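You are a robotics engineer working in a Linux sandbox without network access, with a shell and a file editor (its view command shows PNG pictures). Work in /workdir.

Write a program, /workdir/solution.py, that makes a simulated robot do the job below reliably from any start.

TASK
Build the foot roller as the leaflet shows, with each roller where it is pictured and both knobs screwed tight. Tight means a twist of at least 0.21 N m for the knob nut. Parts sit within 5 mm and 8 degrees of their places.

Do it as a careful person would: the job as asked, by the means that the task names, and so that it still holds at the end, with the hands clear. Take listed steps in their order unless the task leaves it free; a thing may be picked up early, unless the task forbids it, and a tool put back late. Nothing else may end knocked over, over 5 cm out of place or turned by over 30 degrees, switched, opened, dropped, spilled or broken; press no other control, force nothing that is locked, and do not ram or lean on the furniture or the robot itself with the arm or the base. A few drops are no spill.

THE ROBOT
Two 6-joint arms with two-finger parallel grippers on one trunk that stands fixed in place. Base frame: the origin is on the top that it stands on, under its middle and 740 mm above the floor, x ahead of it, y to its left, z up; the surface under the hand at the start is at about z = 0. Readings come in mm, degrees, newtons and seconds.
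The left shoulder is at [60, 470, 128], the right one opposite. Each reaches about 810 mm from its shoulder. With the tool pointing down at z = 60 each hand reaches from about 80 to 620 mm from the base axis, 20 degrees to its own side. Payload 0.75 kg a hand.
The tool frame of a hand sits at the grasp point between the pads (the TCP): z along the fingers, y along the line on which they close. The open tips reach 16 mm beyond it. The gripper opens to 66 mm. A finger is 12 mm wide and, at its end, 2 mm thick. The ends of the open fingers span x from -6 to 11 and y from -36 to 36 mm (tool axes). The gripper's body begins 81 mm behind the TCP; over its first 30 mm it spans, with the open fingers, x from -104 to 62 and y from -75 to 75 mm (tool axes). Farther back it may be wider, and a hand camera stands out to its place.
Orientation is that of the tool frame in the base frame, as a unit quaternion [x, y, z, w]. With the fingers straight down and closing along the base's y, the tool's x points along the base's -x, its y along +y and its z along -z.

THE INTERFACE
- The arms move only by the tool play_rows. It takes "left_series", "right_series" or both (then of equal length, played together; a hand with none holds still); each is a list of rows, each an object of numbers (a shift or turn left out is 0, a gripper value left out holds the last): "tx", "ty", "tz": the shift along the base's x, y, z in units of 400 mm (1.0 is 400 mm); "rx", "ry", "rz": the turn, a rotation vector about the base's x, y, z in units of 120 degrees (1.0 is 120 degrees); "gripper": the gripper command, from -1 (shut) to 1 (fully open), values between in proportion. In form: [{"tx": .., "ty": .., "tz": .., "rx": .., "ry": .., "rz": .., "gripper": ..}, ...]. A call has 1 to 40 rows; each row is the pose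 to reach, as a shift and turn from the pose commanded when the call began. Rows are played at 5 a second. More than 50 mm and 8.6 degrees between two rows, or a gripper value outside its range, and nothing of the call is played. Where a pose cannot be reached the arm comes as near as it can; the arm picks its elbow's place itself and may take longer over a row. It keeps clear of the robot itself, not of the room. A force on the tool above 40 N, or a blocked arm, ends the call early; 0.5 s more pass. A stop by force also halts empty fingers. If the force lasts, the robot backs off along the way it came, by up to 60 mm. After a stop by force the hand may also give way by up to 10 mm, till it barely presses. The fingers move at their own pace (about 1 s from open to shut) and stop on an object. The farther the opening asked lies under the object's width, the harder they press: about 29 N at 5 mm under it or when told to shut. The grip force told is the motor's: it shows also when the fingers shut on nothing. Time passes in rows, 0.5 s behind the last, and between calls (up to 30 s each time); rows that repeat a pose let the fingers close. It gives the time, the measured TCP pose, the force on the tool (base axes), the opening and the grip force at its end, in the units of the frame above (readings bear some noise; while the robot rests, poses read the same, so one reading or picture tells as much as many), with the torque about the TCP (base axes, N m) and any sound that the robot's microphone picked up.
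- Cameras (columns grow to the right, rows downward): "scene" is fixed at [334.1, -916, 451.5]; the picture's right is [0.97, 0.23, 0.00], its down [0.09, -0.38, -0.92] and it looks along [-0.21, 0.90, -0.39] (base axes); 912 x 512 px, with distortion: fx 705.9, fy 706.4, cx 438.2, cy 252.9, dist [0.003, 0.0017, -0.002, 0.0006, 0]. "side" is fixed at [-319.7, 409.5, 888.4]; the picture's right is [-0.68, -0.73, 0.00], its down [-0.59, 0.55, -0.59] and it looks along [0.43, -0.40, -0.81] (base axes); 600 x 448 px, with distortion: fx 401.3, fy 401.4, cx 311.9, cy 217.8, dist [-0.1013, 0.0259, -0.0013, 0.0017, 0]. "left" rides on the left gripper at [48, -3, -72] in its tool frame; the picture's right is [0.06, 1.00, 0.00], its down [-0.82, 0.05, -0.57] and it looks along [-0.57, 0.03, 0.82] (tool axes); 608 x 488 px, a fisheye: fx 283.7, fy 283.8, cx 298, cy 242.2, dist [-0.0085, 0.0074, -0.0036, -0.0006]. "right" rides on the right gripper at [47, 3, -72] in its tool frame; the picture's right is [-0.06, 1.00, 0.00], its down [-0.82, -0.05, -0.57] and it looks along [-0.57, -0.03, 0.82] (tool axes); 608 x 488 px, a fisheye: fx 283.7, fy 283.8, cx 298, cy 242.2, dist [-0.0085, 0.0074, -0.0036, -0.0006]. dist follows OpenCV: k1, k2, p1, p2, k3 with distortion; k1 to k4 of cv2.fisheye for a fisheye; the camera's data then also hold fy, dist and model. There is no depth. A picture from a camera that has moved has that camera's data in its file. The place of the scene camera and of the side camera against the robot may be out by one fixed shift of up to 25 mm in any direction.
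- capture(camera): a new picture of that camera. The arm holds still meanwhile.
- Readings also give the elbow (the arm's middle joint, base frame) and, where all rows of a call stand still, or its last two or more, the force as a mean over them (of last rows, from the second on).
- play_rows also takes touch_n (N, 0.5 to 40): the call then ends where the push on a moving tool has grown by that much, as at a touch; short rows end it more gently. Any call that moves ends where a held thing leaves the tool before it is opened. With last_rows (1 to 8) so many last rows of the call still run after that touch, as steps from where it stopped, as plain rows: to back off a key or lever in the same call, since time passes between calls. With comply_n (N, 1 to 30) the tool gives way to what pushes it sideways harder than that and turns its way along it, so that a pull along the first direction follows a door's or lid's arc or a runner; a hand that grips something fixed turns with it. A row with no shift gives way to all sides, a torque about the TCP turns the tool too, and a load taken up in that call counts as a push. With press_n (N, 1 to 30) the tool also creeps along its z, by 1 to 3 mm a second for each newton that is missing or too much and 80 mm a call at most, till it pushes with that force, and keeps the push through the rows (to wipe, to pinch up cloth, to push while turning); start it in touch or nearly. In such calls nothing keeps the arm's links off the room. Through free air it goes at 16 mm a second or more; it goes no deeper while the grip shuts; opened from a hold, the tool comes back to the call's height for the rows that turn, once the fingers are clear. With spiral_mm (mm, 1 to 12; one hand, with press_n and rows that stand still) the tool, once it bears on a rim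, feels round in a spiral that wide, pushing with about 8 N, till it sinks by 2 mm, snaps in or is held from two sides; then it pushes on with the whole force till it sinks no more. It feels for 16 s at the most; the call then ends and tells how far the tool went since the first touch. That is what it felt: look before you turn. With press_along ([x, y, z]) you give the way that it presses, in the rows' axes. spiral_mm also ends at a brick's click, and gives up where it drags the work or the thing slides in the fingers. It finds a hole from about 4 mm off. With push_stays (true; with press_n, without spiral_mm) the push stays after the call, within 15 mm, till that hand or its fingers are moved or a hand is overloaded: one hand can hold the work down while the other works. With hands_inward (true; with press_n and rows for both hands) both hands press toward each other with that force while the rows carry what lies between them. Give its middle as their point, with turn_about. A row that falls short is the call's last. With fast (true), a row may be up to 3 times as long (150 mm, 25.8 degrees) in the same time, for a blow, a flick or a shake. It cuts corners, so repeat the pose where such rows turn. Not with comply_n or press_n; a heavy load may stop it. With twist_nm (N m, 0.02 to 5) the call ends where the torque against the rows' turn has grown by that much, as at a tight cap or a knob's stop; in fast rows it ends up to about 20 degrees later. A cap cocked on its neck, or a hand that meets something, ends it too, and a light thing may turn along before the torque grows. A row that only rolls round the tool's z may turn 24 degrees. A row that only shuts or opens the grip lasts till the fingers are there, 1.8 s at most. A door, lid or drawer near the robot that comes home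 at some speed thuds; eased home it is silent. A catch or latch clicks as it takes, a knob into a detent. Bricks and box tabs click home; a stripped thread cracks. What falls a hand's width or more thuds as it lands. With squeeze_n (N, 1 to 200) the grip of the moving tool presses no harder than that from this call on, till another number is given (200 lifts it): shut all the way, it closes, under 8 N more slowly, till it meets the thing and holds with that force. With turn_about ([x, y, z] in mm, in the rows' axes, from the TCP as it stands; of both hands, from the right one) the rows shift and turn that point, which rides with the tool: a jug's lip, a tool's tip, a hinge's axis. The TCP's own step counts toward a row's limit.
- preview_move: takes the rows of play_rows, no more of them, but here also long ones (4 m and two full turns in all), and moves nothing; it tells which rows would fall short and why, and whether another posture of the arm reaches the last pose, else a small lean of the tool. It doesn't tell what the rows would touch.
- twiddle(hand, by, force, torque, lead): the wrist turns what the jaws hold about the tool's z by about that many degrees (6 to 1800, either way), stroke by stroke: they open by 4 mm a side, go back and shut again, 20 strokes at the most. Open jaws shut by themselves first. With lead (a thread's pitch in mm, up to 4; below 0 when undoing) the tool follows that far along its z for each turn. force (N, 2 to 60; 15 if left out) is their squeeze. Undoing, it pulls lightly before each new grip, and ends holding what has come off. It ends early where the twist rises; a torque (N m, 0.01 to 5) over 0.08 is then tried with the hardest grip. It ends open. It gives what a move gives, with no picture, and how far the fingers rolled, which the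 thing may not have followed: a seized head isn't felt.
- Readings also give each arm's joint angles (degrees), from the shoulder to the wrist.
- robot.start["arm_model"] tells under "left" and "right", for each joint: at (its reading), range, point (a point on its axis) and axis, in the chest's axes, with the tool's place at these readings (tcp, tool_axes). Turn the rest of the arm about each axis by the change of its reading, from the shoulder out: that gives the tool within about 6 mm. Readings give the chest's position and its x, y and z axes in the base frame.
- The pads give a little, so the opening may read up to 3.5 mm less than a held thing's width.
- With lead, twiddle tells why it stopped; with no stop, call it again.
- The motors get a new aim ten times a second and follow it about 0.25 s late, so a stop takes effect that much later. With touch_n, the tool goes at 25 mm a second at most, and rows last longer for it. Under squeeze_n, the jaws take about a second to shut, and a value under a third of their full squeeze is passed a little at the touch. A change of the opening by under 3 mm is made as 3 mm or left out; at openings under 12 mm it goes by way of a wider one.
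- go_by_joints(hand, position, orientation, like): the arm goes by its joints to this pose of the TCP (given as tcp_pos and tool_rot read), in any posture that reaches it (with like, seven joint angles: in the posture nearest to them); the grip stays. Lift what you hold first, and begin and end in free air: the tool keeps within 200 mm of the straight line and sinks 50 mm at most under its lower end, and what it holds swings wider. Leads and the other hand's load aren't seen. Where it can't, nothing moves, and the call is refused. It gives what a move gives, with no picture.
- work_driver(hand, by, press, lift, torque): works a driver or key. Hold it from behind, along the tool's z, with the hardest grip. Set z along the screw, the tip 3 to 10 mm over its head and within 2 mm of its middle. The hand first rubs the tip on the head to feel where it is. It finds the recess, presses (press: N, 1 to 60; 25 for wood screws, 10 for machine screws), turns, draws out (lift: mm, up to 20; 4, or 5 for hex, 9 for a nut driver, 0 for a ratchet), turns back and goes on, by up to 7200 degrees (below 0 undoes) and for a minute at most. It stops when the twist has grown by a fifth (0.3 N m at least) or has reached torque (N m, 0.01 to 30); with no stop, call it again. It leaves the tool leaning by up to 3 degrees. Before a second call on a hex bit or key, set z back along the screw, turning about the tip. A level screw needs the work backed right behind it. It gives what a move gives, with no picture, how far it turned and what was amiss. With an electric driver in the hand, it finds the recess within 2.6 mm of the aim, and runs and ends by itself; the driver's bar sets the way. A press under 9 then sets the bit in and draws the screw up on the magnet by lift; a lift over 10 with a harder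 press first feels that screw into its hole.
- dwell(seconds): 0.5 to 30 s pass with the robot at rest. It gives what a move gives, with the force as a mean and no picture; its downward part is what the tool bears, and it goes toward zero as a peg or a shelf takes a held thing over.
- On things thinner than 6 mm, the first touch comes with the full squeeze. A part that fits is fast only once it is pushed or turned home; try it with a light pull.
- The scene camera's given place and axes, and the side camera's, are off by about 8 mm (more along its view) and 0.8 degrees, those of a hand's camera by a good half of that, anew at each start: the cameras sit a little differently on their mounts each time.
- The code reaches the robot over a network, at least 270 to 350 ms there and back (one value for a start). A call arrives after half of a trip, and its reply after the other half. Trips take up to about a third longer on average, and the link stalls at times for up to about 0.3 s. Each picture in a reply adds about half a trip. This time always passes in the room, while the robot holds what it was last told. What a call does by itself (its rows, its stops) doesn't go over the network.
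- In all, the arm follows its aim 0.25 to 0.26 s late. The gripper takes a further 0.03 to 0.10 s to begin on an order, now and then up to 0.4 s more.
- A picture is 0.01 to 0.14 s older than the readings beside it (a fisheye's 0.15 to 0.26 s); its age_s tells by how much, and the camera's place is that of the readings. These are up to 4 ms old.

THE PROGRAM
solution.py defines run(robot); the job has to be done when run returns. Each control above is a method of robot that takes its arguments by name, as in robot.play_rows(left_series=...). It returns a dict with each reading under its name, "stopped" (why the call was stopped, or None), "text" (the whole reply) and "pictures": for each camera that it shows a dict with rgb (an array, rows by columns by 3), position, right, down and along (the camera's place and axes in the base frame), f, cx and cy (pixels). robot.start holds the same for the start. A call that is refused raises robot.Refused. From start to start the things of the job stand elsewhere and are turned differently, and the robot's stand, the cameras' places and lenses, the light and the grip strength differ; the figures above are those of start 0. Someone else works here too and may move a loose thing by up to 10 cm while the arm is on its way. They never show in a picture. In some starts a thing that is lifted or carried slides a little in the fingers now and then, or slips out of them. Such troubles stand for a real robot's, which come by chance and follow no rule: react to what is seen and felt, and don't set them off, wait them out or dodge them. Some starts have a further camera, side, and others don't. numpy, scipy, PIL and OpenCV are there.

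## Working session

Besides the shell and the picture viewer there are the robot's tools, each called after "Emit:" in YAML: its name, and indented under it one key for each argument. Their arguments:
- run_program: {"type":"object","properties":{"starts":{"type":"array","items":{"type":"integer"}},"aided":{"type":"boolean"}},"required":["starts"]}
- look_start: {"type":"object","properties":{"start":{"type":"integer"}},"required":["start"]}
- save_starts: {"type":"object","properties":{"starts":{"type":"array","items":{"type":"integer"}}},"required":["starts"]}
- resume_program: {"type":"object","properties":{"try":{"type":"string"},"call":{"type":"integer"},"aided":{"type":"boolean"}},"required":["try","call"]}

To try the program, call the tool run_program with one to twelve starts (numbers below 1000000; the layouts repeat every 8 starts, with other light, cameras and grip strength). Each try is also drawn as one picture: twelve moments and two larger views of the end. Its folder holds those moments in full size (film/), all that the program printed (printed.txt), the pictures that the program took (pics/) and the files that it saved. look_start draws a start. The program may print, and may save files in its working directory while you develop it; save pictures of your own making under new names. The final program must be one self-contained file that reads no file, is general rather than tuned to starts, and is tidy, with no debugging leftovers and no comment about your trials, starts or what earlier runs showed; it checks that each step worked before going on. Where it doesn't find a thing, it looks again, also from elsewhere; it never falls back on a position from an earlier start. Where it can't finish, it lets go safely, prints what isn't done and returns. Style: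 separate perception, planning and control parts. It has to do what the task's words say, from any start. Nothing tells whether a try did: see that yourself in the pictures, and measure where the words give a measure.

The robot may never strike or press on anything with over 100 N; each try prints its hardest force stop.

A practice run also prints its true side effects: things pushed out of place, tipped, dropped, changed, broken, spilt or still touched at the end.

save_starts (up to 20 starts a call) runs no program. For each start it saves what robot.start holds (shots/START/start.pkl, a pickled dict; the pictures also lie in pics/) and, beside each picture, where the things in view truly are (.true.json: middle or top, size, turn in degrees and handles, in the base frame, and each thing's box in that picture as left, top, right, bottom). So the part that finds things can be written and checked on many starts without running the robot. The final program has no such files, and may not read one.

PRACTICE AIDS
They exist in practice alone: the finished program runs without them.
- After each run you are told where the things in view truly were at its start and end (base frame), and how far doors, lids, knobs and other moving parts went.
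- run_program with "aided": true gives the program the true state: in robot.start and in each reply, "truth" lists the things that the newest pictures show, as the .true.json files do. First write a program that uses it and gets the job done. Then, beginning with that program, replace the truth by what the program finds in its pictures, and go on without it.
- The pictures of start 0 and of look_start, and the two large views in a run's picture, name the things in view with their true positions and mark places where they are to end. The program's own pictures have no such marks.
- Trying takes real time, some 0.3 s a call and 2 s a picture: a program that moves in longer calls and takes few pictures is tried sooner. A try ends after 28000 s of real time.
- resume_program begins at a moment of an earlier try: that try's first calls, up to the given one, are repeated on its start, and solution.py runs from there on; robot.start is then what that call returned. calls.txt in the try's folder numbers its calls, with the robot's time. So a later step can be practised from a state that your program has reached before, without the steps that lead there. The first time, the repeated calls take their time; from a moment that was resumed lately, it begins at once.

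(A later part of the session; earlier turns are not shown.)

```bash
cd /workdir/src; cat i_choose.py | sed -n 1,200p
```

```text
# ======================================================================================
# Planning: how to take a part and how to bring it to its place
# ======================================================================================


@dataclass(frozen=True)
class Handling:
    """How a kind of part is held and brought in.  Heights are those of its foot over the frame's."""

    hold: float      # height of the TCP over the part's foot
    leans: tuple     # how far the fingers may lean against the part's axis, the best first
    opening: float
    mouth: float     # height at which the part meets what it goes into or onto
    hover: tuple     # where the camera sees past it: ahead, aside and above the mouth


ROLLER_LEANS = (12, 0, 22, 32, -15)
HANDLING = {AXLE: Handling(112, (15, 5, 25, 35, -8), 34, BOARD_TOP, (0, 0, 45)),
            RIBBED: Handling(21, ROLLER_LEANS, 54, AXLE_TOP, (26, 0, 42)),
            KNOBBED: Handling(21, ROLLER_LEANS, 54, AXLE_TOP, (26, 0, 42)),
            LONG: Handling(44, ROLLER_LEANS, 54, AXLE_TOP, (26, 0, 42)),
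            CHEEK: Handling(20, (0, 10, 20, 30), FULL_OPENING, STUD_TOP, (30, 100, 35)),
            NUT: Handling(21, (8, 0, 16, 24, -10, 33, -22), 46, STUD_TOP, (22, 0, 18))}
YAWS = np.arange(0.0, 360.0, 15.0)
GRIP_SPINS = {CHEEK: (0.0,), NUT: np.arange(0.0, 360.0, 60.0)}
STROKE = 120.0


@dataclass
class Place:
    """Where a part is to be set, in the frame's axes, and the part once it has been seen there."""

    name: str
    kind: Kind
    foot: tuple
    part: Thing = None
    misses: int = 0
    done: bool = False

    def pose(self, frame, height, spin=0.0):
        return frame.pose @ standing(*self.foot[:2], spin, height)


def leaflet_places():
    """All places, in the leaflet's order."""
    sides = ("left", "middle", "right")
    places = [Place(f"{side} axle", AXLE, (*at, SOCKET_FLOOR)) for side, at in zip(sides, SOCKETS)][::-1]
    heights = [BOARD_TOP] * 3
    for number, step in enumerate(ROLLER_STEPS, 3):
        for axle, kind in step:
            places.append(Place(f"{kind.name} of step {number}", kind, (*SOCKETS[axle], heights[axle])))
            heights[axle] += kind.height
    places.append(Place(CHEEK.name, CHEEK, (0, 0, SHOULDER)))
    return places + [Place(f"{side} knob nut", NUT, (*at, THREAD_START)) for side, at in zip(sides[::2], STUDS)]


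@dataclass
class Choice:
    """A pose of the tool for doing something, and how awkward it is."""

    cost: float = np.inf
    pose: np.ndarray = None


@dataclass
class Grasp(Choice):
    hand: str = None
    thing: Thing = None
    grip: np.ndarray = None   # the thing's pose in the tool's axes
    opening: float = 0.0
    entry: np.ndarray = None  # shift with which the hand comes down and goes up


@dataclass
class Delivery(Choice):
    spin: float = 0.0
    height: float = 0.0       # at which the part is let go


def cheapest(choices):
    return min(choices, key=lambda choice: choice.cost, default=Choice())


def strain(room, poses):
    """How awkward these tool poses are; infinite if one is out of reach or lacks room."""
    postures = [room.joints(pose) for pose in poses]
    if any(q is None for q in postures) or np.abs(np.diff(postures, axis=0)).max(initial=0) > 90:
        return np.inf
    gap, span = min(room.gap(q) for q in postures), max(room.span(q) for q in postures)
    if gap < 1.5:
        return np.inf
    return (max(11 - gap, 0) / 3) ** 2 + (max(span - 530, 0) / 35) ** 2 + (np.mean(postures, 0)[5] / 110) ** 2


def distrust(scene, pose):
    """The added cost of a tool pose like one that has failed before."""
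    return 5.0 * sum(norm(difference(pose, mishap)) < 28 for mishap in scene.mishaps)


def upright_grips(kind):
    """Ways to hold an upright part: the cost, and its pose in the tool's axes."""
    handling = HANDLING[kind]
    sides = {CHEEK: ((0, 0), (0, 180)), NUT: ((0, 30), (1, 15), (1, 45), (2.5, 0))}.get(kind, ((0, 0),))
    for (cost, spin), lean in itertools.product(sides, handling.leans):
        yield cost + ((lean - handling.leans[0]) / 12) ** 2, inv(pointing_down((0, 0, handling.hold), spin, lean))


def lean_of(grip):
    """How far the fingers lean against the held part's axis."""
    return heading(-grip[(2, 0), 2])


def badly_held(kind, grip):
    """Whether a cheek is held off its middle, or has swung so far that it hides the frame."""
    return kind is CHEEK and (abs(inv(grip)[0, 3]) > 12 or not -18 < lean_of(grip) < 35)


def choose_grasp(kinematics, scene, thing, grip, pose=None):
    """The best way to come by this grip: at the given pose, else from any side of an upright thing."""
    poses = [thing.pose @ turn(2, spin) @ inv(grip) for spin in GRIP_SPINS.get(thing.kind, YAWS)]
    wide, outward = HANDLING[thing.kind].opening, (thing.middle - kinematics.shoulder) * (1, 1, 0)
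    choices = []
    for opening, setback in itertools.product((wide, wide - 7), (0, 10, 20) if norm(outward) < 160 else (0,)):
        room, entry = Room(kinematics, scene.beside(thing), opening), shift(*setback * unit(outward))
        for tool in poses if pose is None else [pose]:
            lift = np.clip(225 - tool[2, 3], 40, 90)
            cost = strain(room, [entry @ raised(tool, lift * share) for share in (0, 0.22, 0.55, 1)])
            cost += (wide - opening) / 4 + (setback / 6) ** 2 + distrust(scene, tool)
            choices.append(Grasp(cost, tool, kinematics.hand, thing, grip, opening, entry))
        if cheapest(choices).cost < 2:
            break
    return cheapest(choices)


def hover_pose(room, tool, kind):
    """From the tool's pose at the mouth, the pose from which the camera sees the place."""
    ahead, aside, above = HANDLING[kind].hover
    across = unit(tool[:3, 1] * (1, 1, 0))
    poses = [shift(*(ahead * np.cross(across, UP) + side * aside * across + above * UP)) @ tool
             for side in ((-1, 1) if aside else (0,))]
    return min(poses, key=lambda pose: strain(room, [pose])) if aside else poses[0]


def choose_delivery(kinematics, scene, place, grip, load=None):
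    """The best turn of a held part about its place's axis, and how far down the hand can take it."""
    room = Room(kinematics, scene.beside(load), place.kind.width + 9)
    mouth, seat = HANDLING[place.kind].mouth, place.foot[2]
    entrance = place.pose(scene.frame, mouth + 8)[None, :3, 3]
    choices = []
    for spin in (0.0,) if place.kind is CHEEK else YAWS:
        tool = place.pose(scene.frame, mouth, spin) @ inv(grip)
        lowest = mouth - 24 if place.kind in ROLLERS else seat
        hover = hover_pose(room, tool, place.kind)
        cost = strain(room, [raised(tool, lowest - mouth), tool, hover]) + distrust(scene, tool)
        cost += sum(2 * room.solids.hide(entrance, (pose @ kinematics.true_mount)[:3, 3], 6).any()
                    for pose in (tool, hover))
        while cost < np.inf and lowest > seat + 2 and room.gap_at(raised(tool, lowest - 8 - mouth)) > 8:
            lowest = max(lowest - 8, seat + 2)
        choices.append(Delivery(cost + (lowest - seat) / 25, tool, spin, lowest))
    return cheapest(choices)


def choose_fetch(arms, scene, place):
    """The best hand, part and grasp for filling a place."""
    best = Choice()
    for (cost, grip), kinematics in itertools.product(upright_grips(place.kind), arms):
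        parts = [thing for thing in scene.unused(place.kind)
                 if thing.upright and norm(thing.foot - kinematics.shoulder) < 720]
        if cost > best.cost or not parts:
            continue
        cost += choose_delivery(kinematics, scene, place, grip).cost
        for thing in parts:
            if cost < best.cost - 0.2:
                grasp = choose_grasp(kinematics, scene, thing, grip)
                best = cheapest([best, replace(grasp, cost=cost + grasp.cost)])
    return best


def choose_regrip(arms, scene, thing):
    """The best hand and grasp for taking hold of an upright part where it sits."""
    ways = [(cost, choose_grasp(kinematics, scene, thing, grip))
            for (cost, grip), kinematics in itertools.product(upright_grips(thing.kind), arms)]
    return cheapest(replace(grasp, cost=cost + grasp.cost) for cost, grasp in ways)


def choose_tightening(arms, scene, place):
    """A grasp on the cheek's far end, and one for the other hand from which it can turn the nut."""
    cheek, nut, end = scene.all_of(CHEEK)[0], place.part, -np.sign(place.foot[0])
    nut_grip = inv(pointing_down((0, 0, HANDLING[NUT].hold), 30))
    pairs = []
    for helper, worker in itertools.permutations(arms):
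        for along, lean in itertools.product((80, 95), (35, 45, 25)):
            steady = choose_grasp(helper, scene, cheek, inv(pointing_down((end * along, 0, 16), 90 + 90 * end, lean)))
            room = Room(worker, [*scene.beside(nut), Thing(GRIPPER, steady.pose)], HANDLING[NUT].opening)
            for spin in GRIP_SPINS[NUT] if steady.cost < np.inf else ():
                tool = nut.pose @ turn(2, spin) @ inv(nut_grip)
                sweep = [raised(tool, 5) @ turn(2, angle) for angle in np.linspace(0, STROKE + 10, 6)]
                cost = strain(room, [raised(tool, 36)] + sweep) + distrust(scene, tool)
                cost += steady.cost + ((lean - 38) / 10) ** 2 + (along - 80) / 15
                pairs.append((steady, Grasp(cost, tool, worker.hand, nut, nut_grip, HANDLING[NUT].opening, np.eye(4))))
```

```bash
cd /workdir/src; cat e_fit.py; cat m_arm.py
```

```text
# ======================================================================================
# Perception: fitting a thing's outline to pictures
# ======================================================================================

# Colours pale from shade to glare.  Each is given, at these levels of log(green), by log(red / green),
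# log(green / blue) and how common that level is for it; last comes the scatter of the two ratios.
LEVELS = (4.0, 4.7, 5.05, 5.3, 5.55)
COLOURS = {
    "table": ((-0.17, -0.19, -0.19, -0.19, -0.14), (0.05, 0.04, 0.03, 0.01, 0), (0.1, 0.7, 1, 1, 0.3), 0.047),
    "wood": ((0.24, 0.15, 0.13, 0.1, 0.02), (0.43, 0.29, 0.26, 0.22, 0.1), (0.1, 0.3, 0.6, 1, 2), 0.065),
    "yellow": ((0.33, 0.29, 0.25, 0.19, 0.1), (0.7, 0.65, 0.62, 0.56, 0.4), (0.2, 0.6, 1, 1, 0.3), 0.085),
    "brown": ((0.35, 0.35, 0.26, 0.15, 0.06), (0.25, 0.22, 0.15, 0.08, 0.03), (1, 1, 0.7, 0.2, 0.02), 0.075),
    "red": ((0.72, 0.66, 0.48, 0.31, 0.1), (0.35, 0.3, 0.17, 0.11, 0.05), (1, 1, 0.5, 0.2, 0.01), 0.09),
    "grey": ((0.02, 0.02, 0.01, 0, 0), (0, -0.01, 0, 0, 0), (1, 1, 0.4, 0.05, 0.01), 0.05),
    "steel": ((0, 0, 0, 0, 0), (0, 0, 0.01, 0.01, 0), (0.02, 0.1, 0.6, 1, 1), 0.055)}


def likeness(rgb):
    """For each pixel, the share that each known colour has in explaining it."""
    red, green, blue = np.moveaxis(np.log(np.asarray(rgb, np.float32) + 8), -1, 0)
    shares = []
    for *curves, scatter in COLOURS.values():
        reddish, yellowish, common = (np.interp(green, LEVELS, curve) for curve in curves)
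        miss = (red - green - reddish) ** 2 + (green - blue - yellowish) ** 2
        shares.append(common / np.square(np.square(1 + miss / (6 * scatter ** 2))))
    return dict(zip(COLOURS, shares / np.sum(shares, axis=0)))


def colour_cast(pictures):
    """A camera's excess of log(red), log(green) and log(blue), judged by the table top."""
    pixels = np.concatenate([np.reshape(picture["rgb"][::8, ::8], (-1, 3)) for picture in pictures])
    table = pixels[np.argsort(-likeness(pixels)["table"])[:len(pixels) // 5]]
    red, green, blue = np.log(table + 8.0).T
    reddish, yellowish = (np.interp(green, LEVELS, curve) for curve in COLOURS["table"][:2])
    return np.clip([np.median(red - green - reddish), 0, np.median(blue - green + yellowish)], -0.15, 0.15)


def sample(image, pixels):
    pixels = np.asarray(pixels, np.float32)
    grid = pixels.reshape(len(pixels), -1, 2)
    return cv2.remap(image, grid, None, cv2.INTER_LINEAR).reshape(pixels.shape[:-1] + image.shape[2:])


def outlines(thing, view):
    """Closed curves along which the picture should show edges: points, piece, colour, roughness."""
    for number, piece in enumerate(thing.kind.pieces):
        corners = silhouette(apply(thing.pose, piece.points), view.eye)
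        dense = np.linspace(corners, np.roll(corners, -1, axis=0), 6, axis=1).reshape(-1, 3)
        run = np.r_[0, np.cumsum(norm(np.diff(view.project(dense), axis=0), axis=1))]
        stops = np.linspace(0, run[-1], int(np.clip(run[-1] / 3, 16, 260)), endpoint=False)
        yield np.array([np.interp(stops, run, c) for c in dense.T]).T, number, piece.colour, piece.rough
    eye = apply(inv(thing.pose), view.eye)
    if thing.kind is AXLE and norm(view.eye - thing.top) < 200:
        rod, angles = AXLE.pieces[0], np.radians(heading(eye) + np.linspace(-70, 70, 14))
        arc = np.c_[np.cos(angles), np.sin(angles), np.ones(len(angles))]
        chamfer = np.r_[arc * (rod.radius, rod.radius, rod.high - rod.bevel),
                        arc[::-1] * (rod.radius - rod.bevel, rod.radius - rod.bevel, rod.high)]
        yield apply(thing.pose, chamfer), 0, rod.colour, rod.rough
    for hole in thing.kind.holes:
        sight = eye - hole.centre
        steep, scale = hole.facing * unit(sight)[2], view.focal[0] / norm(sight)
        radii = {hole.radius} if steep > 0.45 else set()
        if steep > 0.2 and (hole.mouth - hole.radius) * scale > 3.5:
            radii.add(hole.mouth)
        for radius in radii:
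            count = int(np.clip(3 * radius * scale, 10, 50))
            angles = np.arange(count) * 2 * np.pi / count
            ring = np.c_[radius * np.cos(angles), radius * np.sin(angles),
                         np.full(count, 0.8 * hole.facing * (radius - hole.mouth))]
            yield apply(thing.pose, ring + hole.centre), 0, "hole", 0.15


class Edges:
    """The edges that one picture shows near a thing's expected outline."""

    def __init__(self, thing, view, others, frame, spread, reach):
        curves = list(outlines(thing, view))
        sizes = [len(curve[0]) for curve in curves]
        points = np.concatenate([curve[0] for curve in curves])
        owners, colours, rough = (np.repeat([c[k] for c in curves], sizes) for k in (1, 2, 3))
        pixels, normals = view.project(points), []
        for loop in np.split(pixels, np.cumsum(sizes)[:-1]):
            normal = unit(np.roll(loop, -1, axis=0) - np.roll(loop, 1, axis=0))[:, ::-1] * (1, -1)
            normals.append(normal * np.sign(np.sum(normal * (loop - loop.mean(0)))))
        toward = unit(view.eye - points)
        # Between a nut's knob and boss no edge shows, whichever is in front.
        hidden = Solids([thing]).hide(points + toward * (-40 if thing.kind is NUT else 1), view.eye, 0.0)
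        hidden[owners, np.arange(len(owners))] = False
        seen = (sample(view.free, pixels) > 0) & ~hidden.any(0)
        if others is not None:
            seen &= ~others.hide(points + 2 * toward, view.eye, 0.6).any(0)
        self.count = seen.sum()
        if not self.count:
            return
        points, self.pixels, self.normals = points[seen], pixels[seen], np.concatenate(normals)[seen]
        local = apply(inv(frame), points)
        self.slopes = np.stack([((view.project(apply(frame @ from_vector(v), local)) - self.pixels)
                                 * self.normals).sum(1) * 100 for v in np.diag(spread) / 100], axis=1)
        self.blur = np.hypot(0.7, rough[seen] * view.focal[0] / norm(points - view.eye, axis=1))
        width = int(np.clip(reach * norm(self.slopes, axis=1).max(), 0, 40) + 3 * self.blur.max()) + 5
        self._find(view, colours[seen], np.arange(-width, width + 1))

    def _find(self, view, colours, steps):
        """Along each normal, keep the likeliest edges: where they lie and what they are worth."""
        grid = self.pixels[:, None] + self.normals[:, None] * steps[:, None]
        along = self.normals[:, None, ::-1] * (1, -1)
        strips = np.mean([sample(view.rgb, grid + along * k) for k in range(-2, 3)], axis=0)
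        change = ndimage.gaussian_filter1d(strips, 0.7, axis=1, order=1)
        change = norm(change @ [[0.33, 1.2, 0.0], [0.34, -1.2, 1.0], [0.33, 0.0, -1.0]], axis=-1)
        worth = change / (change + 0.018 * (ndimage.uniform_filter1d(strips.mean(-1), 5, axis=1) + 40))
        for colour, share in likeness(strips).items():
            mine = colours == colour
            if colour != "steel" and mine.any():
                inside, outside = np.roll(share[mine], 2, axis=1), np.roll(share[mine], -3, axis=1)
                worth[mine] *= (0.3 + 0.7 * inside) * (1 - 0.5 * outside)
        before, after = np.roll(change, 1, axis=1), np.roll(change, -1, axis=1)
        worth *= (change > before) & (change >= after) & (sample(view.free, grid) > 0)
        worth[:, :2] = worth[:, -3:] = 0
        places = steps + np.clip((after - before) / (4 * change - 2 * before - 2 * after + 1e-6), -1, 1)
        best = np.argsort(-worth, axis=1)[:, :10]
        self.places, self.worth = (np.take_along_axis(a, best, axis=1) for a in (places, worth))


@dataclass
class Fit:
    """A fitted pose; support is the share of the outline that the pictures bear out."""

    pose: np.ndarray
    support: float = 0.0
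    count: int = 0

    @property
    def evidence(self):
        return self.count * (self.support - 0.35)


def search(slopes, places, worth, blur):
    """The change of pose, in units of its spread, that lays most outline points on edges."""
    chance = np.random.default_rng(0)
    few = chance.permutation(len(slopes))[:350]
    slopes, places, worth, blur = slopes[few], places[few], worth[few], blur[few]
    steps, rows = np.arange(-100, 101, dtype=np.float32) / 2, np.arange(len(few))[:, None]

    def table(widening):
        gaps = (steps - places[..., None].astype(np.float32)) / np.hypot(blur, widening)[:, None, None]
        return (worth[..., None] / (1 + gaps ** 2 / 2)).max(1)

    def scores(trials, values):
        columns = np.clip(2 * slopes @ trials.T + 100.5, 0, 200).astype(int)
        return values[rows, columns].sum(0) - 0.4 * (trials ** 2).sum(1)

    active = norm(slopes, axis=0) > 0
    leaders = np.zeros((1, 6))
    for scatter in (1.2, 0.45, 0.2):
        values = table(0.12 * scatter * norm(slopes, axis=1))
        trials = np.r_[leaders, leaders[chance.integers(len(leaders), size=700)]
                       + scatter * active * chance.normal(size=(700, 6))]
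        leaders = trials[np.argsort(-scores(trials, values))[:12]]
    best, values = leaders[0], table(0.5)
    strengths, ways = np.linalg.eigh(slopes.T @ slopes)
    for way in list(ways.T[strengths > 1e-6][::-1]) * 2:
        trials = best + np.linspace(-1, 1, 61)[:, None] ** 3 * 2.5 * way
        best = trials[scores(trials, values).argmax()]
    return best


def fit(thing, views, spread, others=(), frame=None):
    """Lay a thing's outline on the pictures' edges.

    The spread tells how far it may be shifted along and turned about the axes of the frame, which
    by default are the base's, at the thing's middle.  The others may hide parts of it.
    """
    frame = shift(*thing.middle) if frame is None else frame
    others = [other for other in others if other is not thing]
    others = Solids(others) if others else None
    spread, change, pose = np.asarray(spread, float), np.zeros(6), thing.pose
    for reach in (2.5, 0.3, 0.0):
        found = [Edges(replace(thing, pose=pose), view, others, frame @ shift(*(change * spread)[:3]),
                       spread, reach) for view in views]
        found = [edges for edges in found if edges.count]
        if sum(edges.count for edges in found) < 12:
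            return Fit(thing.pose)
        slopes, places, worth, blur = (np.concatenate([getattr(edges, name) for edges in found])
                                       for name in ("slopes", "places", "worth", "blur"))
        step = search(slopes, places, worth, blur) if reach > 1 else np.zeros(6)
        for widening in (1.6, 1.3, 1.0, 1.0):
            gaps = places - (slopes @ step)[:, None]
            near = worth * np.exp(-0.25 * (gaps / (widening * blur[:, None])) ** 2)
            weight = near * worth / (near.sum(1, keepdims=True) + 0.15) / (1.5 * blur[:, None]) ** 2
            step += np.linalg.solve(slopes.T * weight.sum(1) @ slopes + np.eye(6),
                                    slopes.T @ (weight * gaps).sum(1) - change - step)
        change += step
        pose = frame @ from_vector(change * spread) @ inv(frame) @ thing.pose
    return Fit(pose, near.max(1).mean(), len(near))


def fit_loose(thing, views, others, across, height, around):
    """Fit a thing that rests on a level top and may be off by so much; a nut on its side may have rolled."""
    spin = np.degrees(around / norm(thing.kind.pieces[0].points, axis=1).max())
    if thing.kind is NUT and abs(thing.axis[2]) < 0.9:
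        frame = shift(*thing.middle) @ turn(2, heading(thing.axis)) @ turn(1, angle_between(thing.axis, UP) - 90)
        return fit(thing, views, (across, across, height, 1.5 * spin, 0, spin), others, frame)
    return fit(thing, views, (across, across, height, 0, 0, 0 if thing.kind in ROUND and thing.upright else spin),
               others)


def fit_board(attempt, pose, reach, lead):
    """Fit a board near a pose, or up to so far along if the evidence there leads by so much.

    Its long edges and evenly spaced holes also fit where it has shifted lengthwise.
    """
    near = attempt(pose)
    rival = max((attempt(near.pose @ shift(way, 0, 0)) for way in np.arange(-reach, reach + 1, 13)),
                key=lambda result: result.evidence)
    if rival.evidence > near.evidence + lead and rival.support > near.support + 0.03:
        return attempt(attempt(rival.pose).pose)
    return near


# ======================================================================================
# Control: one arm
# ======================================================================================


class Arm:
    """Moves a hand to true poses, allowing for the joints' sag and friction."""

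    def __init__(self, robot, kinematics):
        self.robot, self.hand, self.kinematics = robot, kinematics.hand, kinematics
        self.body = Thing(GRIPPER, np.eye(4), kinematics)
        self.load = self.grip = None
        self.squeezing = self.steadying = False
        self.take_readings(robot.start)
        self.forget_aim()

    def take_readings(self, reply):
        self.reply = reply
        self.q = self.kinematics.read_joints(stated_tool(reply, self.hand))
        self.opening = reply[self.hand + "_opening"]
        self.force = np.array(reply.get(self.hand + "_mean force", reply[self.hand + "_force"]))
        self.twist = -self.pose[:3, 2] @ reply[self.hand + "_torque"]
        self._carry()

    def _carry(self):
        self.body.pose = self.pose
        if self.load is not None:
            self.load.pose = self.pose @ self.grip

    def forget_aim(self):
        self.aim = self.q - self._sag_and_friction(self.q)[0]

    @property
    def pose(self):
        return self.kinematics.tool(self.q)

    @property
    def pushing(self):
        return norm(self.force) > 11

    @property
    def leaning(self):
        return "leant on" in self.reply.get("text", "")

    @staticmethod
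    def _sag_and_friction(q):
        """How far each joint hangs from its aim, and how far friction lets it trail either way."""
        slope = np.radians(q[1] + q[2] - 90)
        load = (0.64 * np.sin(np.radians(q[1] + 11.3)) + 0.39 * np.cos(slope)
                + 0.07 * np.cos(slope + np.radians(q[4])))
        return (np.array([0, 0.17 + 1.77 * load, 0.27, 0, 0.08, 0]),
                np.array([0.17, 0.54 + 0.8 * abs(load), 0.36, 0.15, 0.2, 0.18]))

    def play(self, aims, opening=None, **options):
        start = self.kinematics.read_tool(self.aim)
        rows = []
        for aim in aims:
            step = difference(start, self.kinematics.read_tool(aim)) / np.repeat([400, 120], 3)
            rows.append(dict(zip(("tx", "ty", "tz", "rx", "ry", "rz"), map(float, step))))
            if opening is not None:
                rows[-1]["gripper"] = float(np.clip(2 * opening / FULL_OPENING - 1, -1, 1))
        was_leaning = self.leaning
        try:
            self.take_readings(self.robot.play_rows(**{self.hand + "_series": rows}, **options))
        except self.robot.Refused as refusal:
            raise Trouble(f"a move was refused: {refusal}") from refusal
        self.aim = np.array(aims[-1])
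        if self.reply["stopped"]:
            self.forget_aim()
        if self.load is not None and self.opening < self.load.kind.width - 7:
            name, self.load = self.load.kind.name, None
            raise Trouble(f"the {name} slipped out of the fingers")
        if self.leaning and not was_leaning:
            raise Trouble(f"the {self.hand} arm has touched something")

    def follow(self, path, lead=0, rest=1, touching=False):
        """Play joint angles, one set a row.  In free air, learn from where the joints come to rest."""
        sag, friction = self._sag_and_friction(self.q)
        before = last = self.q
        slack = (self.aim - self.q + sag) / friction
        aims = []
        for q in path:
            slack = np.clip(slack + (q - last) / 0.03, -1, 1)
            if not aims:
                aims += [last - sag + friction * slack * 0.9] * lead
            sag, friction = self._sag_and_friction(q)
            aims.append(q - sag + friction * slack)
            last = q
        aims = self._within_row_limits(aims + aims[-1:] * rest)
        for k in range(0, len(aims), 40):
            self.play(aims[k:k + 40])
            if self.reply["stopped"]:
                reason = self.reply["stopped"]
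                self.play([self.aim] * 3)
                raise Trouble(f"the {self.hand} arm was stopped: {reason}")
        if not touching and not self.pushing:
            sag, friction = self._sag_and_friction(self.q)
            slid = (np.abs(self.q - before) > 0.12) & (np.abs(slack) == 1)
            self.aim += 0.7 * slid * (self.q - last)
            self.aim = np.clip(self.aim, self.q - sag - friction - 0.2, self.q - sag + friction + 0.2)

    def _within_row_limits(self, aims):
        rows = []
        for a, b in zip([self.aim] + aims, aims):
            way = difference(self.kinematics.read_tool(a), self.kinematics.read_tool(b))
            rows += list(np.linspace(a, b, int(max(norm(way[:3]) / 46, norm(way[3:]) / 8)) + 2)[1:])
        return rows

    @staticmethod
    def _eased(length):
        """Shares of a way that is so many full steps long, easing in and out."""
        count = int(np.ceil(1.4 * max(length, 1)))
        shares = np.arange(1, count + 1) / count
        return shares - 0.4 * np.sin(2 * np.pi * shares) / (2 * np.pi)

    def _trace(self, ways, **options):
        """Follow these shifts and turns from the present pose, one a row."""
        path = [self.kinematics.joints(moved(self.pose, way)) for way in ways]
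        if any(q is None for q in path):
            raise Trouble("the way is out of reach")
        self.follow(path, **options)

    def move(self, goal, step=25.0, **options):
        """Go along a straight line, by at most one step a row."""
        way = difference(self.pose, goal)
        self._trace(way * self._eased(max(norm(way[:3]) / step, norm(way[3:]) / 5.0))[:, None], **options)

    def wiggle(self, goal, width=2.0):
        """Sink slowly to the goal while circling and twisting, so that chamfers slide into each other."""
        shares = np.linspace(0, 1, 37)[1:, None]
        angles = 9 * np.pi * shares
        sway = np.c_[np.cos(angles), np.sin(angles), np.zeros((len(shares), 3)), 0.45 * np.sin(0.6 * angles)]
        sway *= width * np.minimum(6 * np.minimum(shares, 1 - shares), 1)
        self._trace(difference(self.pose, goal) * shares + sway, touching=True)

    def travel(self, route):
        """Go through these postures, joint by joint in proportion."""
        fine = np.concatenate([np.linspace(a, b, 25) for a, b in zip(route, route[1:])])
        poses = [self.kinematics.read_tool(q) for q in fine]
        ways = np.array([difference(a, b) for a, b in zip(poses, poses[1:])])
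        run = np.r_[0, np.cumsum(np.maximum(norm(ways[:, :3], axis=1) / 32, norm(ways[:, 3:], axis=1) / 6))]
        stops = self._eased(run[-1]) * run[-1]
        self.follow(np.array([np.interp(stops, run, joint) for joint in fine.T]).T, rest=2)

    def settle(self, goal, point=(0, 0, 0), across=0.7, height=1.5, tilt=0.9, spin=3.0, tries=6):
        """Bring a point of the tool to where the goal pose has it, moving as few joints as will do."""
        limits = np.array([across, across, height, tilt, tilt, spin])
        for attempt in range(tries + 1):
            spot = apply(self.pose, point)
            miss = np.r_[apply(goal, point) - spot, difference(self.pose, goal)[3:]] / limits
            if max(norm(miss[:2]), abs(miss[2]), norm(miss[3:5]), abs(miss[5])) < 1:
                return True
            if attempt == tries or self.pushing or (attempt and "out of reach" in self.reply["text"]):
                return False
            self.follow([self.q + self._best_step(self.kinematics.jacobian(self.q, spot) / limits[:, None], miss)])

    @staticmethod
    def _best_step(slopes, miss):
        """Joints stick and slip, so each either stays or makes a step that is worth its scatter."""
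        best, best_cost = np.zeros(6), np.inf
        for chosen in itertools.product((False, True), repeat=6):
            if any(chosen):
                part = slopes[:, chosen]
                step = np.linalg.lstsq(part, miss, rcond=None)[0]
                step = np.sign(step) * np.clip(np.abs(step), 0.2, 3.0)
                cost = np.sum((part @ step - miss) ** 2) + np.sum((0.1 * part) ** 2)
                if cost < best_cost:
                    best, best_cost = np.zeros(6), cost
                    best[list(chosen)] = step
        return best

    def touch_down(self):
        """Sink the last millimetres, till what is held is felt to bear on something."""
        for _ in range(2):
            if self.force[2] < 4:
                self.move(raised(self.pose, -1.5), 1, lead=1, touching=True)

    def relax(self):
        """Stop pressing on what the hand touches."""
        self.follow([self.q], touching=True)

    def roll(self, angle, step, **options):
        """Turn the last joint alone to this angle."""
        count = int(abs(angle - self.aim[5]) / step) + 1
        self.play(np.linspace(self.aim, np.r_[self.aim[:5], angle], count + 1)[1:], **options)
        if self.reply["stopped"] and not options:
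            raise Trouble(f"the {self.hand} wrist was stopped: {self.reply['stopped']}")

    def set_opening(self, opening):
        self.squeezing = opening == 0
        self.play([self.aim] * 2, opening)

    def picture(self):
        return self.robot.capture(camera=self.hand)["pictures"][self.hand]

    def look(self):
        view = View(self.picture(), self.kinematics, self.opening)
        self.q = view.q
        self._carry()
        return view
```

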